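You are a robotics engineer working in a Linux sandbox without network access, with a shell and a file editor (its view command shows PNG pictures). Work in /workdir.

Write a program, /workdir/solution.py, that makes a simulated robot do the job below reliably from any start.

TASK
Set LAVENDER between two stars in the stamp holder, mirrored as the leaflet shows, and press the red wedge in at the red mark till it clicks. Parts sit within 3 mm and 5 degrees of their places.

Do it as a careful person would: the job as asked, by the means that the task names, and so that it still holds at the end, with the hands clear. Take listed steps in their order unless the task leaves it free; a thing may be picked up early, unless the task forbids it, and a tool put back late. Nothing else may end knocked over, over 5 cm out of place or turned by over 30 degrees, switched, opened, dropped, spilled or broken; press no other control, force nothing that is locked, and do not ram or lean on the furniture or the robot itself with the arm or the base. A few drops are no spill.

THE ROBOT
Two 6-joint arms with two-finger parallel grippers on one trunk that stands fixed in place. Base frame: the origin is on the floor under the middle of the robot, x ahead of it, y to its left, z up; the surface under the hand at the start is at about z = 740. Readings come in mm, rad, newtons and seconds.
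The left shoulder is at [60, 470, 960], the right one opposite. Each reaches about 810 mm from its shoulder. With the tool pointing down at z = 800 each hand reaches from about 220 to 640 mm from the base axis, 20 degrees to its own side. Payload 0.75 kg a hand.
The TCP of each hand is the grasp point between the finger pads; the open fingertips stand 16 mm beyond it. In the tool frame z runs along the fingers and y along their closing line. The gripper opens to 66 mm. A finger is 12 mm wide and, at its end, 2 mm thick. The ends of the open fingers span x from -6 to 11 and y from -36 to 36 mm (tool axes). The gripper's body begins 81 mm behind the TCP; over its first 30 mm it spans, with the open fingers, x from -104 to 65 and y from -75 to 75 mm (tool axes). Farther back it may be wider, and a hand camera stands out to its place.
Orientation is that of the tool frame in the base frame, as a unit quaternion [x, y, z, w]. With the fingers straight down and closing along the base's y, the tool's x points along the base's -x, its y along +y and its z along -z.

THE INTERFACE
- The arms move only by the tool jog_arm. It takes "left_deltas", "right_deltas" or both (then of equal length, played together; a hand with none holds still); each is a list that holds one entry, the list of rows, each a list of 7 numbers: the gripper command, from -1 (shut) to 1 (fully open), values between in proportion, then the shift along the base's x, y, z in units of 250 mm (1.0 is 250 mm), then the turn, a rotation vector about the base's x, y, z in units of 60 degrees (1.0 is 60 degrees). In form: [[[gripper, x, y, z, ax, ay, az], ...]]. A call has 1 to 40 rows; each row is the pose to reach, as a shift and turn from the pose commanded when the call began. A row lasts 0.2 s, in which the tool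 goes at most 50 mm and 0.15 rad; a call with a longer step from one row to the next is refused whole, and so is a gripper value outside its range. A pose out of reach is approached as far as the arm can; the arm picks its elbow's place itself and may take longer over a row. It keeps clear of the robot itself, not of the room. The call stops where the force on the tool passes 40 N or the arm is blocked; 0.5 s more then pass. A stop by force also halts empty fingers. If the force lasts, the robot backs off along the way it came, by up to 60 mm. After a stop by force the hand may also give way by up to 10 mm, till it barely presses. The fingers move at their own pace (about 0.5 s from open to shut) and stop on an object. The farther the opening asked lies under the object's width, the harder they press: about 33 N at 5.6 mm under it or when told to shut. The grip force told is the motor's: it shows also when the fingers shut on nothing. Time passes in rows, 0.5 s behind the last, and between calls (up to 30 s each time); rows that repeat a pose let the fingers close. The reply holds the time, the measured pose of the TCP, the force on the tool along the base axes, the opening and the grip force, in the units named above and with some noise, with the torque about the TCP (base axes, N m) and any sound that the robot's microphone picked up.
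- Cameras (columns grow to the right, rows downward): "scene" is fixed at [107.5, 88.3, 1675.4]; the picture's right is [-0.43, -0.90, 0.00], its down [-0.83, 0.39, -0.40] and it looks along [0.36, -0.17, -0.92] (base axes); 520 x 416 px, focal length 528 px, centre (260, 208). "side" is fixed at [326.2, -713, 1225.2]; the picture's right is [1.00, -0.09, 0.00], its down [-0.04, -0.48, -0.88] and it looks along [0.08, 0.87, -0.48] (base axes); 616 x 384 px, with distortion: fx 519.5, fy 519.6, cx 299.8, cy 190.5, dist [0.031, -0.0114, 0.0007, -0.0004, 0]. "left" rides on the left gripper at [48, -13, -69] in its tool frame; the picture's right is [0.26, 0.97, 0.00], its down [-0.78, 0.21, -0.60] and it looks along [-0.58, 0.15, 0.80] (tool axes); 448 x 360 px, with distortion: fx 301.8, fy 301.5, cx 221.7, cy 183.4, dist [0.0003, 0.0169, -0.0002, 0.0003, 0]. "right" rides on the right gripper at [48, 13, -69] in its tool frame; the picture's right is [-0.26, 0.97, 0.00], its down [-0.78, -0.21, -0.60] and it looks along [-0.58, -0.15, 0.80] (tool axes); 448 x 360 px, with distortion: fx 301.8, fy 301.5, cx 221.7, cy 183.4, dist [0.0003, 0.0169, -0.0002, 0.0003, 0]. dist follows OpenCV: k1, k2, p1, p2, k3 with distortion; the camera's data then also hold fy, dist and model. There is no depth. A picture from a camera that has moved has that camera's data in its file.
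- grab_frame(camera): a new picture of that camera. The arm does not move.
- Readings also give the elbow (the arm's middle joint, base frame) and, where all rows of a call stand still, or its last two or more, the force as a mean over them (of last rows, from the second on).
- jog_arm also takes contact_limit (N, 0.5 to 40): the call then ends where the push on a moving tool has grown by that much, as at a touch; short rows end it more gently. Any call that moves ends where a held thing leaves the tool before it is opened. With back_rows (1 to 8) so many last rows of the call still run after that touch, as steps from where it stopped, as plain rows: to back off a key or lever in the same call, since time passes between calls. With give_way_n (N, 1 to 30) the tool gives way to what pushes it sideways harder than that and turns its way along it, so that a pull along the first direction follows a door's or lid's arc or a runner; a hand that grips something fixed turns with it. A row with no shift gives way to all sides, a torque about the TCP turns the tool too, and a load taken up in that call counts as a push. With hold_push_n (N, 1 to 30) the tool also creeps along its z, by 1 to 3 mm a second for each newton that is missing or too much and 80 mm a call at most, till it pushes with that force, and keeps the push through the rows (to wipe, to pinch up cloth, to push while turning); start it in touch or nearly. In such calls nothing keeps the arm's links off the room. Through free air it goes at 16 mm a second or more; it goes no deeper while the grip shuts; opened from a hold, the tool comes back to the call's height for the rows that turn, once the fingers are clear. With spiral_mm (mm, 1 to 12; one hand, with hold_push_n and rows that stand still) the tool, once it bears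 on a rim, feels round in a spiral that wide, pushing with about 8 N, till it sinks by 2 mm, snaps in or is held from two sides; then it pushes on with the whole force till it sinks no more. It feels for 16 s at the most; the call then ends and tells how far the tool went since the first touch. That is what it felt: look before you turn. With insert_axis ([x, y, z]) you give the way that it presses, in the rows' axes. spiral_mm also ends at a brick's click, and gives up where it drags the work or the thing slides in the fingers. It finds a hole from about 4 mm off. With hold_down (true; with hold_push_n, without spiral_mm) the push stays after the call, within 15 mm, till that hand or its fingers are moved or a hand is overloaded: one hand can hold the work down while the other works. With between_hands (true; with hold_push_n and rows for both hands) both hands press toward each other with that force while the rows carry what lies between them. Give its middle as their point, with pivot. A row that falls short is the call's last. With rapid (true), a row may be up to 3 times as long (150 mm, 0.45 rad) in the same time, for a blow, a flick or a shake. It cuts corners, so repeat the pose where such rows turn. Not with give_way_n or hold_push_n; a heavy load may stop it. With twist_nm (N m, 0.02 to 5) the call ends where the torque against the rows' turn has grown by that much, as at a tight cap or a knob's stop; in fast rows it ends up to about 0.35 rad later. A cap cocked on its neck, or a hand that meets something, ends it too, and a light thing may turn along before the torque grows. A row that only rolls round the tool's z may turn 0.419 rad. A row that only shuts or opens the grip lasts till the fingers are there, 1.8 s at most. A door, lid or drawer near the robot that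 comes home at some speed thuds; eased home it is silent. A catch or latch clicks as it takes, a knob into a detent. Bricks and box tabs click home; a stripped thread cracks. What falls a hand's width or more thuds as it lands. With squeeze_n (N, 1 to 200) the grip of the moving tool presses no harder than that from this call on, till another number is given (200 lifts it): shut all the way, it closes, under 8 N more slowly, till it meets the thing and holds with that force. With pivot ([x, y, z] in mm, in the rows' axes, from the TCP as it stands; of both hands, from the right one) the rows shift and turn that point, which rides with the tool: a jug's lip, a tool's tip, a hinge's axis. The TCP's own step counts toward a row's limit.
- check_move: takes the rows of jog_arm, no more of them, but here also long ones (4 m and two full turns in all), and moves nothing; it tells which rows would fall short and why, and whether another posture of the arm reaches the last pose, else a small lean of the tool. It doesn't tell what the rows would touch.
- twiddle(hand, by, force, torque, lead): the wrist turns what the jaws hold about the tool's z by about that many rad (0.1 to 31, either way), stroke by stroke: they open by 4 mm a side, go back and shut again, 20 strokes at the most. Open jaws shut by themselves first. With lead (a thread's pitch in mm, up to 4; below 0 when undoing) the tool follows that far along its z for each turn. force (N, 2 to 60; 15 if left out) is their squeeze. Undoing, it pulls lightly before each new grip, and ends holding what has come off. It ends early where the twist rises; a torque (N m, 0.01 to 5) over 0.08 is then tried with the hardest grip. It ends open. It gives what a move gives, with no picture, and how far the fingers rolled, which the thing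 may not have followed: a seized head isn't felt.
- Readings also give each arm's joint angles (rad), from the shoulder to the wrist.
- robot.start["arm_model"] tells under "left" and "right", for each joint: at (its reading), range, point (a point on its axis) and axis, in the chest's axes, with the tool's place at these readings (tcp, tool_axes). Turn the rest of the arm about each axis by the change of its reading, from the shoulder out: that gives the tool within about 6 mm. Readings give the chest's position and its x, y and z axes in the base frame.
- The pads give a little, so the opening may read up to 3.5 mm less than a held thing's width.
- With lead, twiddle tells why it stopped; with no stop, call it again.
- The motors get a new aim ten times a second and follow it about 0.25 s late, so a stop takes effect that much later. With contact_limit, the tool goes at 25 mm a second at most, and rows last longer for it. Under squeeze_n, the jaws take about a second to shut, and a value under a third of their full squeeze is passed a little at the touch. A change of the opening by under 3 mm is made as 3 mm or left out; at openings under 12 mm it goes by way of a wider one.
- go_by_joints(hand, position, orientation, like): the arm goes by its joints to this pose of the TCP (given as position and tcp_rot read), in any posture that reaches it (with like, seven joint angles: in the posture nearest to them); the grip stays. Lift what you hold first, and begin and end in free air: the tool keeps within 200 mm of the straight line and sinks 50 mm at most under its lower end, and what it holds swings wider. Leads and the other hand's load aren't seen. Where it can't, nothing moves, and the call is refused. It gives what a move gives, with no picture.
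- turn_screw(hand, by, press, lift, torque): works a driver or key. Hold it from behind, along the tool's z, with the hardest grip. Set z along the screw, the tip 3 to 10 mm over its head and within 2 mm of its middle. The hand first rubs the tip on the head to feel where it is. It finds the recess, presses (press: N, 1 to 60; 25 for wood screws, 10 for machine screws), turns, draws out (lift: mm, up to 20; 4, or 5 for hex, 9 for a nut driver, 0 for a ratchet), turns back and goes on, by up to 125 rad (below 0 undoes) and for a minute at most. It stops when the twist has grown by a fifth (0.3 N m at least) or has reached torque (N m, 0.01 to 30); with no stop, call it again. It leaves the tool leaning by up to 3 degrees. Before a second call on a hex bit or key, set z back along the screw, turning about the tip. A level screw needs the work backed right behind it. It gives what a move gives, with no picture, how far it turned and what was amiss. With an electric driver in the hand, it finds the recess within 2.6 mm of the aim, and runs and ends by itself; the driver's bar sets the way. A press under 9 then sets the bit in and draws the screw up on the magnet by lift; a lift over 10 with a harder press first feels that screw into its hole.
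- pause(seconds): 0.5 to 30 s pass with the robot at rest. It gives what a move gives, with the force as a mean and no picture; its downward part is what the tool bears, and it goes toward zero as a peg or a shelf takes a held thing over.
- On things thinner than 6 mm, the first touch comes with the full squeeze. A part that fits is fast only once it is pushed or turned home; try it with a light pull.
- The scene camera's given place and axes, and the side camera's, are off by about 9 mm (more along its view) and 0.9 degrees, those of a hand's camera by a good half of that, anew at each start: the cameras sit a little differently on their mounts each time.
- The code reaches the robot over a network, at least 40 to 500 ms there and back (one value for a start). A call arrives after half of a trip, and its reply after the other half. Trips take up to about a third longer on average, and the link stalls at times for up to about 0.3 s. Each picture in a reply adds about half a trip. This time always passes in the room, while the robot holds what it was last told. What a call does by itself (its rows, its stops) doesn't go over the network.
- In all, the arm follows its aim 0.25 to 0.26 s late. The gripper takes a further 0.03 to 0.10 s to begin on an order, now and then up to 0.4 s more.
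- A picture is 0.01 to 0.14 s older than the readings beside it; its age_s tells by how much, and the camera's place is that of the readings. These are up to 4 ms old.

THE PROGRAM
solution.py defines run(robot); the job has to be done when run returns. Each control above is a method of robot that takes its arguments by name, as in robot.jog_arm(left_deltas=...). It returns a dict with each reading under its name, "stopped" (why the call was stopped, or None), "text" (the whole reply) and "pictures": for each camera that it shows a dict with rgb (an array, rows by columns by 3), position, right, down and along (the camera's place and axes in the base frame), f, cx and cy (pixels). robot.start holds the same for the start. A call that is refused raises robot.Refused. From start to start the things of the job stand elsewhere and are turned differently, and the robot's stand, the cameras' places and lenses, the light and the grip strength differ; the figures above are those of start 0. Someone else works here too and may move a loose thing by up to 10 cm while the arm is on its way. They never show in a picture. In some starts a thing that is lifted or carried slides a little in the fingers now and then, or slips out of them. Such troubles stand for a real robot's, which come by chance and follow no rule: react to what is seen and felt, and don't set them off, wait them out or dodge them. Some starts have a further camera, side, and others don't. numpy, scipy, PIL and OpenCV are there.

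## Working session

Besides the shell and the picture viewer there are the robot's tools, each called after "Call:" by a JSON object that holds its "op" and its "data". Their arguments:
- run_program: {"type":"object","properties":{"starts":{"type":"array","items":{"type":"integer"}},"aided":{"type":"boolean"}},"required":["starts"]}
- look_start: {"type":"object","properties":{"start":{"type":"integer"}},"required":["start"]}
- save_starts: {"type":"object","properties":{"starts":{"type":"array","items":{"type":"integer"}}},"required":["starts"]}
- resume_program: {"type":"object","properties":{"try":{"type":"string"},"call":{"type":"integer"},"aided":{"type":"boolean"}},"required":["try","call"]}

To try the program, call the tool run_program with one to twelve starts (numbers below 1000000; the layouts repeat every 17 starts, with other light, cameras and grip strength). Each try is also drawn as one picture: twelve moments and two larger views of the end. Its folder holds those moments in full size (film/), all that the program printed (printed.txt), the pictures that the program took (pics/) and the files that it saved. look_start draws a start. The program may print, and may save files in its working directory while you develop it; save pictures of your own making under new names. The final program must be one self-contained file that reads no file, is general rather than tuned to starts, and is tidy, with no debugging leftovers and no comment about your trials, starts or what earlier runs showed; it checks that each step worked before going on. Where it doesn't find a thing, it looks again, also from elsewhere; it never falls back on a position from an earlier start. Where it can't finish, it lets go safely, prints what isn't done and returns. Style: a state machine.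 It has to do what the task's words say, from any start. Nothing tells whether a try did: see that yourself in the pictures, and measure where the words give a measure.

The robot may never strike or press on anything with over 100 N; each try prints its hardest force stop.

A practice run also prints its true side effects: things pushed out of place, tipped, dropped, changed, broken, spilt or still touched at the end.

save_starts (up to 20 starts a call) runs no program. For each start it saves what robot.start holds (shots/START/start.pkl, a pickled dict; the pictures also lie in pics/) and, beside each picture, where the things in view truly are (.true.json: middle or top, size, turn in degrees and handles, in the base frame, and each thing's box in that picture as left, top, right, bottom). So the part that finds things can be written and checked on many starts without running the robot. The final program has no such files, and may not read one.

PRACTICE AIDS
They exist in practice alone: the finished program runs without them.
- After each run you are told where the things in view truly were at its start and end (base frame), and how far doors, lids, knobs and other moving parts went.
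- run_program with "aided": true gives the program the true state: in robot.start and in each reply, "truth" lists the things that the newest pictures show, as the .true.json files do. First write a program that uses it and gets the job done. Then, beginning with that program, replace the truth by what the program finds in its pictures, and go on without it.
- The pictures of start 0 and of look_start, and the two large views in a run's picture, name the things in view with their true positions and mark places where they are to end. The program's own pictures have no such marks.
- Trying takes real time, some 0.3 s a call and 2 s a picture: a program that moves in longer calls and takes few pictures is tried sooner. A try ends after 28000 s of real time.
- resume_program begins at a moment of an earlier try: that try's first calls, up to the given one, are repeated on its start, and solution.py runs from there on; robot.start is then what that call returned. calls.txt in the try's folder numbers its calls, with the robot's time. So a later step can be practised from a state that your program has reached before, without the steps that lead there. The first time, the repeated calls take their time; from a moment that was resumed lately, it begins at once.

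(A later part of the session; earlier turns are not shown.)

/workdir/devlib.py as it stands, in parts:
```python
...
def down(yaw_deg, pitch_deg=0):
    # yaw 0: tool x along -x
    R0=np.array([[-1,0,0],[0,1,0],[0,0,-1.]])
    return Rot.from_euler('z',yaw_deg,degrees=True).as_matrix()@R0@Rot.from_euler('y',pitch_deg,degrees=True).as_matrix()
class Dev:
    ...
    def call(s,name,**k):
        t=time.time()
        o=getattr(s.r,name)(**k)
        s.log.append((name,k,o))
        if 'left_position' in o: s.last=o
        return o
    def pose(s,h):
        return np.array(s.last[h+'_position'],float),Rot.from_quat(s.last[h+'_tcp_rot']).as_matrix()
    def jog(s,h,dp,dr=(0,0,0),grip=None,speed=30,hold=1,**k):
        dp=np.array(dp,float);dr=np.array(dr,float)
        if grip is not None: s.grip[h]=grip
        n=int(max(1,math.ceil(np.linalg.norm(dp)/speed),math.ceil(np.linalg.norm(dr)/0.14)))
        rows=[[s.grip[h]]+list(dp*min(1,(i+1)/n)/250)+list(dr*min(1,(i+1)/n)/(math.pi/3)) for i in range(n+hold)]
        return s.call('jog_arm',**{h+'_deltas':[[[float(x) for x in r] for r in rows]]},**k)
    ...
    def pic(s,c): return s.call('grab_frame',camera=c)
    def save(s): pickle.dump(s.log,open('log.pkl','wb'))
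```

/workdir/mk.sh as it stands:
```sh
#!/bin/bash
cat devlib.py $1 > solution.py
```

```bash
cd /workdir; cat >> devlib.py <<'E'
SH={'left':np.array([60,470,960.]),'right':np.array([60,-470,960.])}
def Rz(a): c,s=np.cos(a),np.sin(a); return np.array([[c,-s,0],[s,c,0],[0,0,1.]])
def Ry(a): c,s=np.cos(a),np.sin(a); return np.array([[c,0,s],[0,1.,0],[-s,0,c]])
def Rx(a): c,s=np.cos(a),np.sin(a); return np.array([[1.,0,0],[0,c,-s],[0,s,c]])
def ik(h,p,R):
    w=np.array(p)-199.75*R[:,2]-SH[h]
    a0=math.atan2(w[1],w[0]); r=math.hypot(w[0],w[1]); D=math.hypot(r,w[2])
    L1=math.hypot(59.55,300);L2=300;off=math.atan2(59.55,300)
    c=(D*D-L1*L1-L2*L2)/(2*L1*L2)
    if c>1: return None,D
    e=math.acos(c)
    q1=math.atan2(r,w[2])-math.atan2(L2*math.sin(e),L1+L2*math.cos(e))-off
    q3=e+off
    M=(Rz(a0)@Ry(q1+q3)).T@R
    q5=math.acos(np.clip(M[2,2],-1,1)); a4=math.atan2(M[1,2],M[0,2]); a6=math.atan2(M[2,1],-M[2,0])
    return np.array([a0,q1,q3,a4,q5,a6]),D
def fk(h,q):
    R1=Rz(q[0])@Ry(q[1]); R2=R1@Ry(q[2]); R=R2@Rz(q[3])@Ry(q[4])@Rz(q[5])
    return SH[h]+R1@[59.55,0,300]+R2@[0,0,300.]+199.75*R[:,2],R
def getq(o,h):
    q=np.array(o[h+'_joint angles'])[[0,1,3,4,5,6]]
    return q*([-1,1,1,-1,1,-1] if h=='left' else 1)
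def jgo(d,h,p,R,grip=None,hold=2):
    # joint-space interpolation
    q1,D=ik(h,p,R); assert q1 is not None and abs(q1[5])<3.0,(D,q1)
    q0=getq(d.last,h); p0,R0=d.pose(h); pf,Rf=fk(h,q0)
    if grip is not None: d.grip[h]=grip
    for n in range(1,39):
        P=[fk(h,q0+(q1-q0)*i/n) for i in range(n+1)]
        if all(np.linalg.norm(a[0]-b[0])<40 and Rot.from_matrix(a[1]@b[1].T).magnitude()<0.135 for a,b in zip(P,P[1:])): break
    rows=[]
    for i,(pp,RR) in enumerate(P[1:]+[P[-1]]*hold):
        s=min(1,(i+1)/n); pp=pf+(np.array(p)-pf)*s
        rows.append([d.grip[h]]+[float(x) for x in list((pp-pf)/250)+list(Rot.from_matrix(RR@Rf.T).as_rotvec()/(math.pi/3))])
    o=d.call('jog_arm',**{h+'_deltas':[rows]})
    p1,R1=d.pose(h)
    print('jgo',h,np.round(p),'D',round(D),'err',np.round(p1-p,1),'dq',np.round(np.degrees(getq(o,h)-q1),2),o['stopped'],[l for l in o['text'].split('\n') if 'reach' in l])
    return o
E
cat > e2.py <<'E'
def run(robot):
    np.set_printoptions(suppress=True,linewidth=200)
    d=Dev(robot)
    jgo(d,'left',[250,450,1000],down(0))
    h='right'
    jgo(d,h,[420,-130,850],down(0))
    def steps(v,n,hold=1,rot=False):
        for i in range(n):
            p0,R0=d.pose(h);q0=getq(d.last,h)
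            o=d.jog(h,[0,0,0] if rot else v,np.radians(v) if rot else (0,0,0),hold=hold)
            p1,R1=d.pose(h)
            print('step',v,'moved',np.round(p1-p0,1),np.round(np.degrees(Rot.from_matrix(R1@R0.T).as_rotvec()),2),'dq',np.round(np.degrees(getq(o,h)-q0),2),'F',o[h+'_wrist_force'])
    steps([0,0,0],3)
    p0,_=d.pose(h); d.call('pause',seconds=3); print('pause',d.pose(h)[0]-p0)
    steps([0,0,-2],8); steps([0,0,2],12)
    steps([1,0,0],8); steps([-1,0,0],10)
    steps([0,0,0.5],5,rot=True); steps([0,0,-0.5],6,rot=True)
    d.save()
E
./mk.sh e2.py
```

```text
(no output)
```

Call:
{"op": "run_program", "data": {"starts": [0]}}

```text
start 0: the program ran to its end; ended at 67 s after 55 calls; force stops 0; side effects: none; picture: runs/004_start0/film.png
truly, at the start (base frame, mm): stamp holder middle [530.0, 2.0, 757.0], turned -80.0 degrees; star block middle [438.0, -52.0, 754.0], turned 51.0 degrees; letter r block middle [620.0, -69.0, 754.0], turned 168.0 degrees; letter e block middle [473.0, -149.0, 754.0], turned 131.0 degrees; letter d block middle [305.0, 257.0, 754.0], turned 131.0 degrees; letter n block middle [359.0, -213.0, 754.0], turned 34.0 degrees; letter e block middle [407.0, 17.0, 754.0], turned 56.0 degrees; letter v block middle [349.0, 52.0, 754.0], turned -79.0 degrees; letter a block middle [522.0, 242.0, 754.0], turned 146.0 degrees; letter l block middle [355.0, -149.0, 754.0], turned 16.0 degrees; star block middle [433.0, 274.0, 754.0], turned 109.0 degrees; locking wedge middle [340.0, -51.0, 746.0], turned 31.0 degrees; letter t block middle [450.0, -195.0, 754.0], turned 2.0 degrees; letter p block middle [445.0, 100.0, 754.0], turned -81.0 degrees; letter m block middle [450.0, 195.0, 754.0],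 turned -173.0 degrees
truly, at the end (base frame, mm): stamp holder middle [530.0, 2.0, 757.0], turned -80.0 degrees; star block middle [438.0, -52.0, 754.0], turned 51.0 degrees; letter r block middle [620.0, -69.0, 754.0], turned 168.0 degrees; letter e block middle [473.0, -149.0, 754.0], turned 131.0 degrees; letter d block middle [305.0, 257.0, 754.0], turned 131.0 degrees; letter n block middle [359.0, -213.0, 754.0], turned 34.0 degrees; letter e block middle [407.0, 17.0, 754.0], turned 56.0 degrees; letter v block middle [349.0, 52.0, 754.0], turned -79.0 degrees; letter a block middle [522.0, 242.0, 754.0], turned 146.0 degrees; letter l block middle [355.0, -149.0, 754.0], turned 16.0 degrees; star block middle [433.0, 274.0, 754.0], turned 109.0 degrees; locking wedge middle [340.0, -51.0, 746.0], turned 31.0 degrees; letter t block middle [450.0, -195.0, 754.0], turned 2.0 degrees; letter p block middle [445.0, 100.0, 754.0], turned -81.0 degrees; letter m block middle [450.0, 195.0, 754.0], turned -173.0 degrees; stamp leaflet middle [764.0, 6.0, 873.0], turned -86.0 degrees
1.7 0.8 2.5] [ 0.23 -0.23  0.  ] dq [-0.11  0.   -0.63  0.    0.29 -0.06] F [-5.0, -4.4, 0.1]
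step [-1, 0, 0] moved [0.2 0.1 0. ] [0. 0. 0.] dq [ 0.    0.    0.    0.   -0.11  0.  ] F [-2.0, -1.1, -1.2]
step [-1, 0, 0] moved [ 0.5  0.4 -0.3] [ 0.11 -0.11  0.  ] dq [ 0.    0.    0.    0.   -0.06  0.  ] F [0.2, 0.9, 0.8]
step [-1, 0, 0] moved [0. 0. 0.] [0. 0. 0.] dq [0. 0. 0. 0. 0. 0.] F [2.9, 2.8, 0.5]
step [-1, 0, 0] moved [ 0.1  0.1 -0.4] [0.11 0.   0.  ] dq [ 0.    0.    0.11  0.   -0.23  0.  ] F [3.5, 2.4, 0.7]
step [-1, 0, 0] moved [-1.2 -1.1 -1.9] [-0.11  0.11 -0.  ] dq [ 0.    0.    0.52  0.   -0.17  0.  ] F [4.8, 3.4, 0.0]
step [-1, 0, 0] moved [-0.9 -1.  -1.5] [-0.23  0.11 -0.  ] dq [ 0.    0.    0.29  0.   -0.11  0.  ] F [4.7, 4.4, -0.4]
step [-1, 0, 0] moved [-0.7 -0.4 -0.8] [-0.    0.11 -0.  ] dq [ 0.    0.    0.23  0.   -0.11  0.  ] F [6.0, 4.0, -1.3]
step [-1, 0, 0] moved [-1.1  0.8 -0.3] [-0.11  0.    0.11] dq [ 0.11  0.    0.    0.   -0.11  0.06] F [6.4, 4.2, -1.5]
step [-1, 0, 0] moved [-0.6 -0.8 -0.7] [-0.    0.11 -0.  ] dq [ 0.   -0.06  0.29  0.   -0.06  0.  ] F [5.5, 5.8, -0.8]
step [-1, 0, 0] moved [-1.  -0.6 -0.9] [-0.11  0.11 -0.  ] dq [ 0.11  0.    0.29  0.   -0.11  0.  ] F [5.8, 4.8, -1.6]
step [0, 0, 0.5] moved [-0.2  0.   0.1] [0. 0. 0.] dq [0. 0. 0. 0. 0. 0.] F [5.9, 5.2, -0.9]
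step [0, 0, 0.5] moved [-0.6  0.2 -0.1] [ 0.11  0.11 -0.  ] dq [ 0.   -0.11  0.11  0.23  0.   -0.06] F [6.2, 6.0, -1.9]
step [0, 0, 0.5] moved [ 0.  -0.4  0. ] [-0.23 -0.11  0.57] dq [ 0.    0.    0.   -0.29  0.11 -0.4 ] F [4.3, 4.7, -0.6]
step [0, 0, 0.5] moved [-0.3  0.4  0.3] [0.11 0.12 0.46] dq [ 0.    0.    0.    0.17  0.   -0.63] F [3.0, 2.8, -1.9]
step [0, 0, 0.5] moved [ 0.2 -0.4 -0.7] [ 0.   -0.23  0.46] dq [ 0.   -0.11  0.17 -0.11 -0.34 -0.29] F [5.4, 5.1, -2.3]
step [0, 0, -0.5] moved [-0.1  0.   0.1] [0. 0. 0.] dq [0.11 0.   0.   0.   0.   0.  ] F [4.0, 5.2, -1.7]
step [0, 0, -0.5] moved [-0.7  0.6  0. ] [ 0.11  0.23 -0.12] dq [0.   0.   0.   0.23 0.   0.  ] F [2.8, 1.5, -1.9]
step [0, 0, -0.5] moved [-0.6 -1.1  0.3] [-0.35 -0.01 -0.46] dq [ 0.    0.    0.   -0.4   0.4   0.69] F [2.4, 0.7, -1.8]
step [0, 0, -0.5] moved [-0.6  0.3  0.2] [-0.    0.11 -0.34] dq [0.   0.   0.   0.17 0.11 0.23] F [-0.2, -0.2, -1.9]
step [0, 0, -0.5] moved [ 0.4 -0.2  0.2] [-0.12 -0.12 -0.46] dq [ 0.06 -0.11  0.   -0.06  0.    0.46] F [1.5, 1.1, -2.0]
step [0, 0, -0.5] moved [-0.6 -0.1  0.2] [-0.    0.11 -0.69] dq [0.   0.   0.   0.06 0.23 0.74] F [0.0, -0.5, -2.7]
```

```bash
cd /workdir; head -35 runs/004_start0/printed.txt | cut -c1-160 | sed 's/  */ /g'
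```

```text
jgo left [ 250 450 1000] D 307 err [-0.5 -1. 7. ] dq [ 0.62 -0.57 -1.07 -0.92 1.21 0.62] None []
jgo right [ 420 -130 850] D 503 err [-1.4 -5.1 0.5] dq [-0.28 -1.06 1.77 0. -0.98 -0.28] None []
step [0, 0, 0] moved [0.1 0.2 0. ] [ 0. -0.11 -0. ] dq [0. 0. 0. 0. 0. 0.] F [-3.3, -4.7, 0.6]
step [0, 0, 0] moved [0. 0.1 0. ] [ 0.11 -0. 0. ] dq [0. 0. 0. 0. 0. 0.] F [-3.5, -3.3, 1.0]
step [0, 0, 0] moved [0.1 0.1 0. ] [0. 0. 0.] dq [ 0. 0. -0.06 0. 0. 0. ] F [-2.5, -3.4, 0.6]
pause [-0.1 0.2 -0.1]
step [0, 0, -2] moved [ 0.7 1. -0.7] [ 0.11 -0.11 0. ] dq [ 0. 0.23 0. 0. -0.4 0. ] F [-2.4, -2.5, 0.7]
step [0, 0, -2] moved [ 0.5 0.4 -1.5] [-0. -0.11 -0. ] dq [ 0. 0.11 -0.11 0. -0.29 0. ] F [-1.0, -1.7, 1.1]
step [0, 0, -2] moved [ 0.6 0.8 -1. ] [ 0.23 -0.11 0. ] dq [ 0. 0.17 0.11 0. -0.29 0. ] F [-0.1, -1.0, 2.1]
step [0, 0, -2] moved [ 0. 0. -3.] [-0.23 0.11 -0. ] dq [ 0.11 0.29 0. 0. -0.23 0. ] F [-0.1, -1.5, 1.2]
step [0, 0, -2] moved [ 0.3 0.2 -1.7] [ 0.11 -0.11 0. ] dq [ 0. 0.23 0. 0. -0.29 0. ] F [-0.1, -1.1, 2.4]
step [0, 0, -2] moved [ 0. 0.1 -1.9] [-0.11 0.11 -0. ] dq [ 0. 0.17 0. 0. -0.11 0. ] F [-0.6, -1.8, 1.8]
step [0, 0, -2] moved [ 0.2 0.2 -1.5] [ 0.23 -0.23 0. ] dq [ 0. 0.11 0.17 0. -0.46 0. ] F [0.3, -0.7, 3.1]
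step [0, 0, -2] moved [ 0. 0. -1.5] [0. 0. 0.] dq [ 0. 0.11 0. 0. -0.23 0. ] F [0.8, 0.3, 1.2]
step [0, 0, 2] moved [-0.3 -0.2 -0.2] [-0.12 0.11 0.11] dq [0. 0.11 0.11 0. 0.11 0. ] F [0.4, 0.2, 0.5]
step [0, 0, 2] moved [-1.6 -1. -0.1] [-0.23 0.34 -0. ] dq [0. 0. 0. 0. 0.52 0. ] F [-1.4, -2.9, -1.0]
step [0, 0, 2] moved [-0.1 -0.1 0. ] [-0.11 -0. -0. ] dq [0. 0. 0. 0. 0. 0.] F [-0.1, 0.5, -0.2]
step [0, 0, 2] moved [-0.6 -0.5 0.1] [-0.11 0.23 -0. ] dq [0. 0. 0. 0. 0.29 0. ] F [0.7, 0.7, -0.7]
step [0, 0, 2] moved [-0.9 -0.8 -0.4] [-0.34 0.34 -0. ] dq [ 0. -0.11 0. 0. 0.4 0. ] F [0.3, -0.3, -1.6]
step [0, 0, 2] moved [-0.4 -0.3 0.2] [-0. 0.11 -0. ] dq [ 0. 0. -0.11 0. 0.11 0. ] F [0.4, 0.2, -1.4]
step [0, 0, 2] moved [-0.8 -0.8 0.6] [-0.23 0.11 0. ] dq [0. 0. 0. 0. 0.34 0. ] F [-0.8, -0.4, -2.6]
step [0, 0, 2] moved [-0.4 -0.3 0.5] [-0.11 0.11 -0. ] dq [0. 0. 0. 0. 0.23 0. ] F [-0.3, -1.1, -2.5]
step [0, 0, 2] moved [0.3 0.3 1.4] [0. 0. 0.] dq [ 0. 0. -0.29 0. 0.29 0. ] F [0.2, -0.1, -3.0]
step [0, 0, 2] moved [-0.2 -0.3 0.9] [-0.11 0.11 -0. ] dq [ 0. -0.11 -0.11 0. 0.29 0. ] F [0.8, 0.2, -4.4]
step [0, 0, 2] moved [-0.3 -0.1 2. ] [0. 0. 0.] dq [ 0.11 -0.17 0. 0. 0.23 0. ] F [1.2, 0.6, -3.4]
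step [0, 0, 2] moved [-0.2 0.2 1.6] [0. 0. 0.] dq [ 0. -0.23 0. 0. 0.29 0.11] F [-0.6, -1.0, -3.0]
step [1, 0, 0] moved [0.7 0.7 2. ] [ 0. -0.11 0. ] dq [ 0. 0. -0.4 0. 0.23 0. ] F [-0.5, -0.4, -2.2]
step [1, 0, 0] moved [0.9 0.7 1. ] [ 0.23 -0.11 -0. ] dq [ 0. 0. -0.17 0. 0.06 0. ] F [-1.4, -1.8, -1.9]
step [1, 0, 0] moved [0.1 0.1 0.4] [0. 0. 0.] dq [ 0. -0.11 -0.11 0. 0. -0.11] F [-1.8, -1.1, -2.4]
step [1, 0, 0] moved [1.7 1.4 3.6] [ 0.11 -0.11 0. ] dq [ 0. 0. -0.57 0. 0.34 0. ] F [-2.4, -1.5, -1.9]
step [1, 0, 0] moved [0.2 0.2 0.5] [0. 0. 0.] dq [0. 0. 0. 0. 0.06 0. ] F [-2.6, -2.4, -1.9]
step [1, 0, 0] moved [1.2 0.2 0.5] [ 0.11 -0.23 0. ] dq [-0.11 0. -0.23 0. 0. 0. ] F [-3.8, -2.9, -1.5]
step [1, 0, 0] moved [1.6 0.2 1.5] [ 0.11 -0.11 0. ] dq [-0.11 0. -0.29 0. 0.23 -0.11] F [-4.3, -2.4, -1.3]
step [1, 0, 0] moved [1.7 0.8 2.5] [ 0.23 -0.23 0. ] dq [-0.11 0. -0.63 0. 0.29 -0.06] F [-5.0, -4.4, 0.1]
step [-1, 0, 0] moved [0.2 0.1 0. ] [0. 0. 0.] dq [ 0. 0. 0. 0. -0.11 0. ] F [-2.0, -1.1, -1.2]
```

```bash
cd /workdir; cat > e3.py <<'E'
def run(robot):
    np.set_printoptions(suppress=True,linewidth=200)
    d=Dev(robot)
    rng=np.random.default_rng(0)
    things={}
    for t in robot.start['truth']:
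        if 'block' in t['name']: things[tuple(t['centre'])]=t
    C=np.array(list(things))
    park={'left':[250,450,1000],'right':[250,-450,1000]}
    for h,o in (('right','left'),('left','right')):
        jgo(d,o,park[o],down(0)); jgo(d,h,park[h],down(0))
        if h=='right': d.pic('scene')
        poses=[]
        while len(poses)<14:
            c=C[rng.integers(len(C))]+np.r_[rng.normal(size=2)*20,0]
            R=down(rng.uniform(-180,180),rng.choice([0,0,-30,-30,20]))
            look=R@np.array([-0.42,0,0.9]); 
            cam=c-look*rng.uniform(190,260)
            p=cam-R@[48,0,-69]
            q,D=ik(h,p,R)
            if q is None or D>585 or abs(q[5])>2.9 or p[2]<835 or p[0]>560 or p[0]<260: continue
            if (p+R@[-104,0,-81])[2]<840: continue
            poses.append((q[5],p,R))
        poses.sort(key=lambda x:x[0])
        for _,p,R in poses:
            jgo(d,h,p,R); d.pic(h)
        c=np.array([400,-110,880.]) if h=='right' else np.array([420,170,880.])
        R=down(45 if h=='right' else -45,-15)
        q,_=ik(h,c,R)
        for j in range(6):
            for s in (1,-1):
                qq=q.copy(); qq[j]+=s*0.09
                jgo(d,h,*fk(h,qq)); jgo(d,h,c,R); d.pic(h)
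    d.save()
E
./mk.sh e3.py
```

```text
(no output)
```

Call:
{"op": "run_program", "data": {"starts": [0,5], "aided": true}}

```text
start 0: the program ran to its end; ended at 190 s after 133 calls; force stops 0; side effects: none; picture: runs/005_start0/film.png
truly, at the start (base frame, mm): stamp holder middle [530.0, 2.0, 757.0], turned -80.0 degrees; star block middle [438.0, -52.0, 754.0], turned 51.0 degrees; letter r block middle [620.0, -69.0, 754.0], turned 168.0 degrees; letter e block middle [473.0, -149.0, 754.0], turned 131.0 degrees; letter d block middle [305.0, 257.0, 754.0], turned 131.0 degrees; letter n block middle [359.0, -213.0, 754.0], turned 34.0 degrees; letter e block middle [407.0, 17.0, 754.0], turned 56.0 degrees; letter v block middle [349.0, 52.0, 754.0], turned -79.0 degrees; letter a block middle [522.0, 242.0, 754.0], turned 146.0 degrees; letter l block middle [355.0, -149.0, 754.0], turned 16.0 degrees; star block middle [433.0, 274.0, 754.0], turned 109.0 degrees; locking wedge middle [340.0, -51.0, 746.0], turned 31.0 degrees; letter t block middle [450.0, -195.0, 754.0], turned 2.0 degrees; letter p block middle [445.0, 100.0, 754.0], turned -81.0 degrees; letter m block middle [450.0, 195.0, 754.0], turned -173.0 degrees
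truly, at the end (base frame, mm): stamp holder middle [530.0, 2.0, 757.0], turned -80.0 degrees; star block middle [438.0, -52.0, 754.0], turned 51.0 degrees; letter r block middle [620.0, -69.0, 754.0], turned 168.0 degrees; letter e block middle [473.0, -149.0, 754.0], turned 131.0 degrees; letter d block middle [305.0, 257.0, 754.0], turned 131.0 degrees; letter n block middle [359.0, -213.0, 754.0], turned 34.0 degrees; letter e block middle [407.0, 17.0, 754.0], turned 56.0 degrees; letter v block middle [349.0, 52.0, 754.0], turned -79.0 degrees; letter a block middle [522.0, 242.0, 754.0], turned 146.0 degrees; letter l block middle [355.0, -149.0, 754.0], turned 16.0 degrees; star block middle [433.0, 274.0, 754.0], turned 109.0 degrees; locking wedge middle [340.0, -51.0, 746.0], turned 31.0 degrees; letter m block middle [450.0, 195.0, 754.0], turned -173.0 degrees; letter p block middle [445.0, 100.0, 754.0], turned -81.0 degrees; stamp leaflet middle [764.0, 6.0, 873.0], turned -86.0 degrees; letter t block middle [450.0, -195.0, 754.0], turned 2.0 degrees
err [ 0.4 -1.7 -1.6] dq [ 0.02  0.88 -1.36 -0.17  0.9   0.6 ] None []
jgo left [446. 204. 880.] D 432 err [-0.7 -1.6 -3.8] dq [-0.77  1.81 -2.7   1.84  3.9  -1.47] None []
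jgo left [420. 170. 880.] D 432 err [2.7 1.8 0.9] dq [ 0.26  0.15 -0.41  0.41  0.4  -0.95] None []
jgo left [392. 139. 880.] D 432 err [0.8 0.4 0. ] dq [ 0.2  -0.08  0.16 -0.4  -0.4   0.48] None []
jgo left [420. 170. 880.] D 432 err [-2.9 -1.4  0.7] dq [-0.26 -0.36  0.51 -0.28 -0.23  0.48] None []
jgo left [413. 176. 838.] D 432 err [0.4 1.1 6.7] dq [ 0.09 -1.11  0.51  0.24 -0.11  0.08] None []
jgo left [420. 170. 880.] D 432 err [ -2.1   3.1 -14.6] dq [ 0.09  1.76  0.16  0.12  0.   -0.15] None []
jgo left [424. 167. 922.] D 432 err [ 2.5 -0.9  3.3] dq [ 0.09 -0.13 -0.3   0.01 -0.23 -0.15] None []
jgo left [420. 170. 880.] D 432 err [ 3.2 -2.2 14.9] dq [ 0.09 -1.68 -0.3  -0.28  0.    0.25] None []
jgo left [395. 190. 853.] D 413 err [0.5 1.  0.4] dq [ 0.09 -0.08 -0.07  0.24  0.12 -0.15] None []
jgo left [420. 170. 880.] D 432 err [-4.5  3.1 -5.8] dq [-0.03  0.33  0.51  0.12  0.58 -0.15] None []
jgo left [443. 151. 909.] D 451 err [-0.3 -2.2 -2.1] dq [-0.14  0.44 -0.18 -0.4  -0.11  0.37] None []
jgo left [420. 170. 880.] D 432 err [ 4.1 -3.9  2.1] dq [-0.14  0.44 -0.93  0.35 -0.23 -0.15] None []
jgo left [428. 180. 880.] D 432 err [-1.6 -0.1 -3.5] dq [-0.14  0.33  0.11 -0.05  0.   -0.15] None []
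jgo left [420. 170. 880.] D 432 err [-1.7  0.2 -3.4] dq [-0.14  0.33  0.16  0.12  0.12 -0.26] None []
jgo left [412. 160. 881.] D 432 err [-0.9  1.1 -1.9] dq [-0.14  0.15  0.16  0.46  0.12 -0.32] None []
jgo left [420. 170. 880.] D 432 err [0.4 0.9 0.5] dq [ 0.37 -0.19  0.16 -0.8  -0.11  0.54] None []
jgo left [406. 181. 876.] D 432 err [1.8 2.4 0.6] dq [ 0.37 -0.19  0.11  0.01 -0.05  0.37] None []
jgo left [420. 170. 880.] D 432 err [0.3 0.  1.1] dq [-0.14 -0.19  0.11  0.52 -0.11 -0.26] None []
jgo left [434. 160. 885.] D 432 err [ 0.1 -1.9  2.9] dq [-0.14 -0.19 -0.24 -0.05 -0.05 -0.43] None []
jgo left [420. 170. 880.] D 432 err [ 1.3 -2.1  3. ] dq [-0.14 -0.19 -0.24  0.12 -0.28 -0.43] None []
jgo left [420. 170. 880.] D 432 err [-1.4 -1.6  1.9] dq [-0.14 -0.19 -0.12 -0.4   0.4   0.6 ] None []
jgo left [420. 170. 880.] D 432 err [-0.3 -0.4  2.1] dq [-0.03 -0.19 -0.12  0.01  0.29  0.48] None []
jgo left [420. 170. 880.] D 432 err [ 0.6 -0.5  1.4] dq [-0.03 -0.19 -0.01  0.12 -0.23 -0.21] None []
jgo left [420. 170. 880.] D 432 err [-0.8 -0.1 -0.5] dq [-0.03  0.04 -0.01 -0.05  0.17 -0.55] None []

start 5: the program ran to its end; ended at 163 s after 133 calls; force stops 0; side effects: none; picture: runs/005_start5/film.png
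truly, at the start (base frame, mm): stamp holder middle [530.0, 130.0, 757.0], turned -90.0 degrees; star block middle [443.0, 138.0, 754.0], turned -88.0 degrees; letter r block middle [654.0, -145.0, 754.0], turned -167.0 degrees; letter e block middle [529.0, -27.0, 754.0], turned 27.0 degrees; letter d block middle [527.0, 281.0, 754.0], turned -139.0 degrees; letter n block middle [496.0, -129.0, 754.0], turned -146.0 degrees; letter e block middle [440.0, -145.0, 754.0], turned 99.0 degrees; letter v block middle [608.0, 256.0, 754.0], turned 84.0 degrees; letter a block middle [517.0, 357.0, 754.0], turned -48.0 degrees; letter l block middle [538.0, -81.0, 754.0], turned 13.0 degrees; star block middle [456.0, 83.0, 754.0], turned -11.0 degrees; locking wedge middle [453.0, 12.0, 746.0], turned -15.0 degrees; letter p block middle [445.0, 200.0, 754.0], turned -81.0 degrees; letter t block middle [450.0, -95.0, 754.0], turned 2.0 degrees; letter m block middle [450.0, 295.0, 754.0], turned -173.0 degrees
truly, at the end (base frame, mm): stamp holder middle [530.0, 130.0, 757.0], turned -90.0 degrees; star block middle [443.0, 138.0, 754.0], turned -88.0 degrees; letter r block middle [654.0, -145.0, 754.0], turned -167.0 degrees; letter e block middle [529.0, -27.0, 754.0], turned 27.0 degrees; letter d block middle [527.0, 281.0, 754.0], turned -139.0 degrees; letter n block middle [496.0, -129.0, 754.0], turned -146.0 degrees; letter e block middle [440.0, -145.0, 754.0], turned 99.0 degrees; letter v block middle [608.0, 256.0, 754.0], turned 84.0 degrees; letter a block middle [517.0, 357.0, 754.0], turned -48.0 degrees; letter l block middle [538.0, -81.0, 754.0], turned 13.0 degrees; star block middle [456.0, 83.0, 754.0], turned -11.0 degrees; locking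 wedge middle [453.0, 12.0, 746.0], turned -15.0 degrees; letter p block middle [445.0, 200.0, 754.0], turned -81.0 degrees; letter m block middle [450.0, 295.0, 754.0], turned -173.0 degrees; letter t block middle [450.0, -95.0, 754.0], turned 2.0 degrees; stamp leaflet middle [776.0, 143.0, 873.0], turned -83.0 degrees
4.1 -6.2  9.6] dq [-0.41 -1.31  0.74 -1.59  0.65  0.01] None []
jgo left [446. 204. 880.] D 432 err [ 5.   7.3 -2. ] dq [ 0.72  0.61 -0.81  1.21  1.21  0.37] None []
jgo left [420. 170. 880.] D 432 err [ 2.6 -2.4 -0.9] dq [-0.26  0.61 -0.7   0.75  0.12 -0.66] None []
jgo left [392. 139. 880.] D 432 err [-1.6 -1.2 -4.4] dq [-0.08  0.55  0.11 -0.57 -0.28 -0.03] None []
jgo left [420. 170. 880.] D 432 err [-2.9 -1.9 -2. ] dq [-0.43  0.04  0.28  0.12 -0.28  0.08] None []
jgo left [413. 176. 838.] D 432 err [1.  0.5 8.3] dq [ 0.14 -1.22  0.28  0.01  0.12  0.08] None []
jgo left [420. 170. 880.] D 432 err [ -1.8   3.7 -11.2] dq [ 0.26  1.13  0.28 -0.05  0.12  0.14] None []
jgo left [424. 167. 922.] D 432 err [ 3.7  0.1 -0.5] dq [ 0.26  0.61 -0.81  0.01  0.4   0.08] None []
jgo left [420. 170. 880.] D 432 err [ 4.4 -2.2 14.8] dq [ 0.09 -1.57 -0.3   0.12 -0.28 -0.03] None []
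jgo left [395. 190. 853.] D 413 err [-0.2  0.3 -0.3] dq [ 0.09 -0.08  0.11 -0.17 -0.23  0.14] None []
jgo left [420. 170. 880.] D 432 err [-3.9  2.6 -3.5] dq [ 0.09  0.15  0.51 -0.4   0.58  0.25] None []
jgo left [443. 151. 909.] D 451 err [-0.6  2.  -3.8] dq [ 0.09  0.15  0.56  0.35 -0.4  -0.03] None []
jgo left [420. 170. 880.] D 432 err [ 6.1 -3.5  5. ] dq [ 0.09  0.15 -1.04  0.35 -0.23 -0.15] None []
jgo left [428. 180. 880.] D 432 err [-1.6 -1.4 -0.8] dq [-0.03  0.15 -0.01 -0.62  0.17 -0.03] None []
jgo left [420. 170. 880.] D 432 err [-1.6  0.2 -2.8] dq [-0.14  0.15  0.39  0.35 -0.28 -0.15] None []
jgo left [412. 160. 881.] D 432 err [-3.3  1.1 -3.2] dq [-0.26  0.15  0.39  0.18  0.17 -0.15] None []
jgo left [420. 170. 880.] D 432 err [-2.2 -1.9 -0.9] dq [-0.26  0.15 -0.01 -0.4   0.12  0.08] None []
jgo left [406. 181. 876.] D 432 err [-0.4 -0.9  0. ] dq [-0.26  0.15 -0.12  0.35  0.12 -0.03] None []
jgo left [420. 170. 880.] D 432 err [ 0.9 -1.2  1. ] dq [ 0.09 -0.08 -0.12 -0.45 -0.23  0.25] None []
jgo left [434. 160. 885.] D 432 err [1.3 0.8 0.9] dq [ 0.14 -0.08 -0.01  0.01 -0.05  0.08] None []
jgo left [420. 170. 880.] D 432 err [0.8 1.  0.3] dq [ 0.14 -0.08  0.11 -0.05 -0.11  0.14] None []
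jgo left [420. 170. 880.] D 432 err [-0.   1.6  0.3] dq [ 0.14 -0.08  0.11 -0.05  0.17 -0.09] None []
jgo left [420. 170. 880.] D 432 err [1.  1.2 0.7] dq [ 0.14 -0.19  0.11  0.01 -0.11  0.37] None []
jgo left [420. 170. 880.] D 432 err [0.1 1.4 0.7] dq [-0.03 -0.19  0.11  0.52  0.17 -0.26] None []
jgo left [420. 170. 880.] D 432 err [-0.3 -0.6  1.8] dq [-0.03 -0.19 -0.12 -0.05  0.29 -0.72] None []
```

```bash
cd /workdir; cat > c1.py <<'E'
import pickle,numpy as np,cv2
np.set_printoptions(precision=2,suppress=True,linewidth=170)
tiles=[]
for s,c in [(0,'left'),(1,'right'),(3,'left'),(7,'left'),(8,'right'),(11,'right'),(12,'left'),(15,'left'),(16,'right'),(3,'scene'),(14,'scene'),(15,'scene')]:
    p=pickle.load(open(f'shots/{s}/start.pkl','rb'))['pictures'][c]
    im=cv2.GaussianBlur(p['rgb'].astype(np.float32),(0,0),0.8)+4
    u=np.log(im[...,0]/im[...,1]);v=np.log(im[...,2]/im[...,1]);L=im.mean(2)
    g=(u<0)&(v<0)&(L>50)&(u+v<-0.15)
    u0,v0=np.median(u[g]),np.median(v[g])
    print(s,c,np.array([u0,v0,np.median(L[g])]),np.percentile(u[g]-u0,[2,98]),np.percentile(v[g]-v0,[2,98]))
    H,_,_=np.histogram2d((v-v0).ravel(),(u-u0).ravel(),bins=[150,200],range=[[-0.9,0.6],[-0.4,1.6]])
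    H=cv2.applyColorMap(np.clip(np.log1p(H)*45,0,255).astype(np.uint8),cv2.COLORMAP_TURBO)
    H=cv2.resize(H,(400,300),interpolation=cv2.INTER_NEAREST)
    for x in np.arange(-0.4,1.6,0.2): cv2.line(H,(int((x+.4)*200),0),(int((x+.4)*200),300),(90,90,90),1)
    for y in np.arange(-0.8,0.6,0.2): cv2.line(H,(0,int((y+.9)*200)),(400,int((y+.9)*200)),(90,90,90),1)
    H[170:300,240:400]=cv2.resize(p['rgb'][...,::-1],(160,130),interpolation=cv2.INTER_AREA)
    tiles.append(H)
cv2.imwrite('v/a.png',np.vstack([np.hstack(tiles[i:i+4]) for i in (0,4,8)]))
E
python3 c1.py
```

```text
0 left [ -0.06  -0.13 157.12] [-0.02  0.03] [-0.02  0.02]
1 right [ -0.09  -0.17 161.81] [-0.03  0.05] [-0.02  0.02]
3 left [ -0.06  -0.18 143.5 ] [-0.01  0.04] [-0.02  0.01]
7 left [ -0.06  -0.16 133.49] [-0.02  0.02] [-0.02  0.01]
8 right [ -0.07  -0.16 141.73] [-0.02  0.03] [-0.02  0.02]
11 right [ -0.15  -0.14 139.48] [-0.03  0.12] [-0.03  0.03]
12 left [ -0.16  -0.14 123.48] [-0.02  0.1 ] [-0.03  0.04]
15 left [ -0.11  -0.13 158.98] [-0.02  0.04] [-0.02  0.02]
16 right [ -0.13  -0.13 156.05] [-0.03  0.08] [-0.02  0.02]
3 scene [ -0.08  -0.2  108.21] [-0.02  0.05] [-0.03  0.03]
14 scene [ -0.05  -0.19 132.63] [-0.02  0.03] [-0.02  0.02]
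15 scene [-0.11 -0.12 89.33] [-0.03  0.05] [-0.03  0.03]
```

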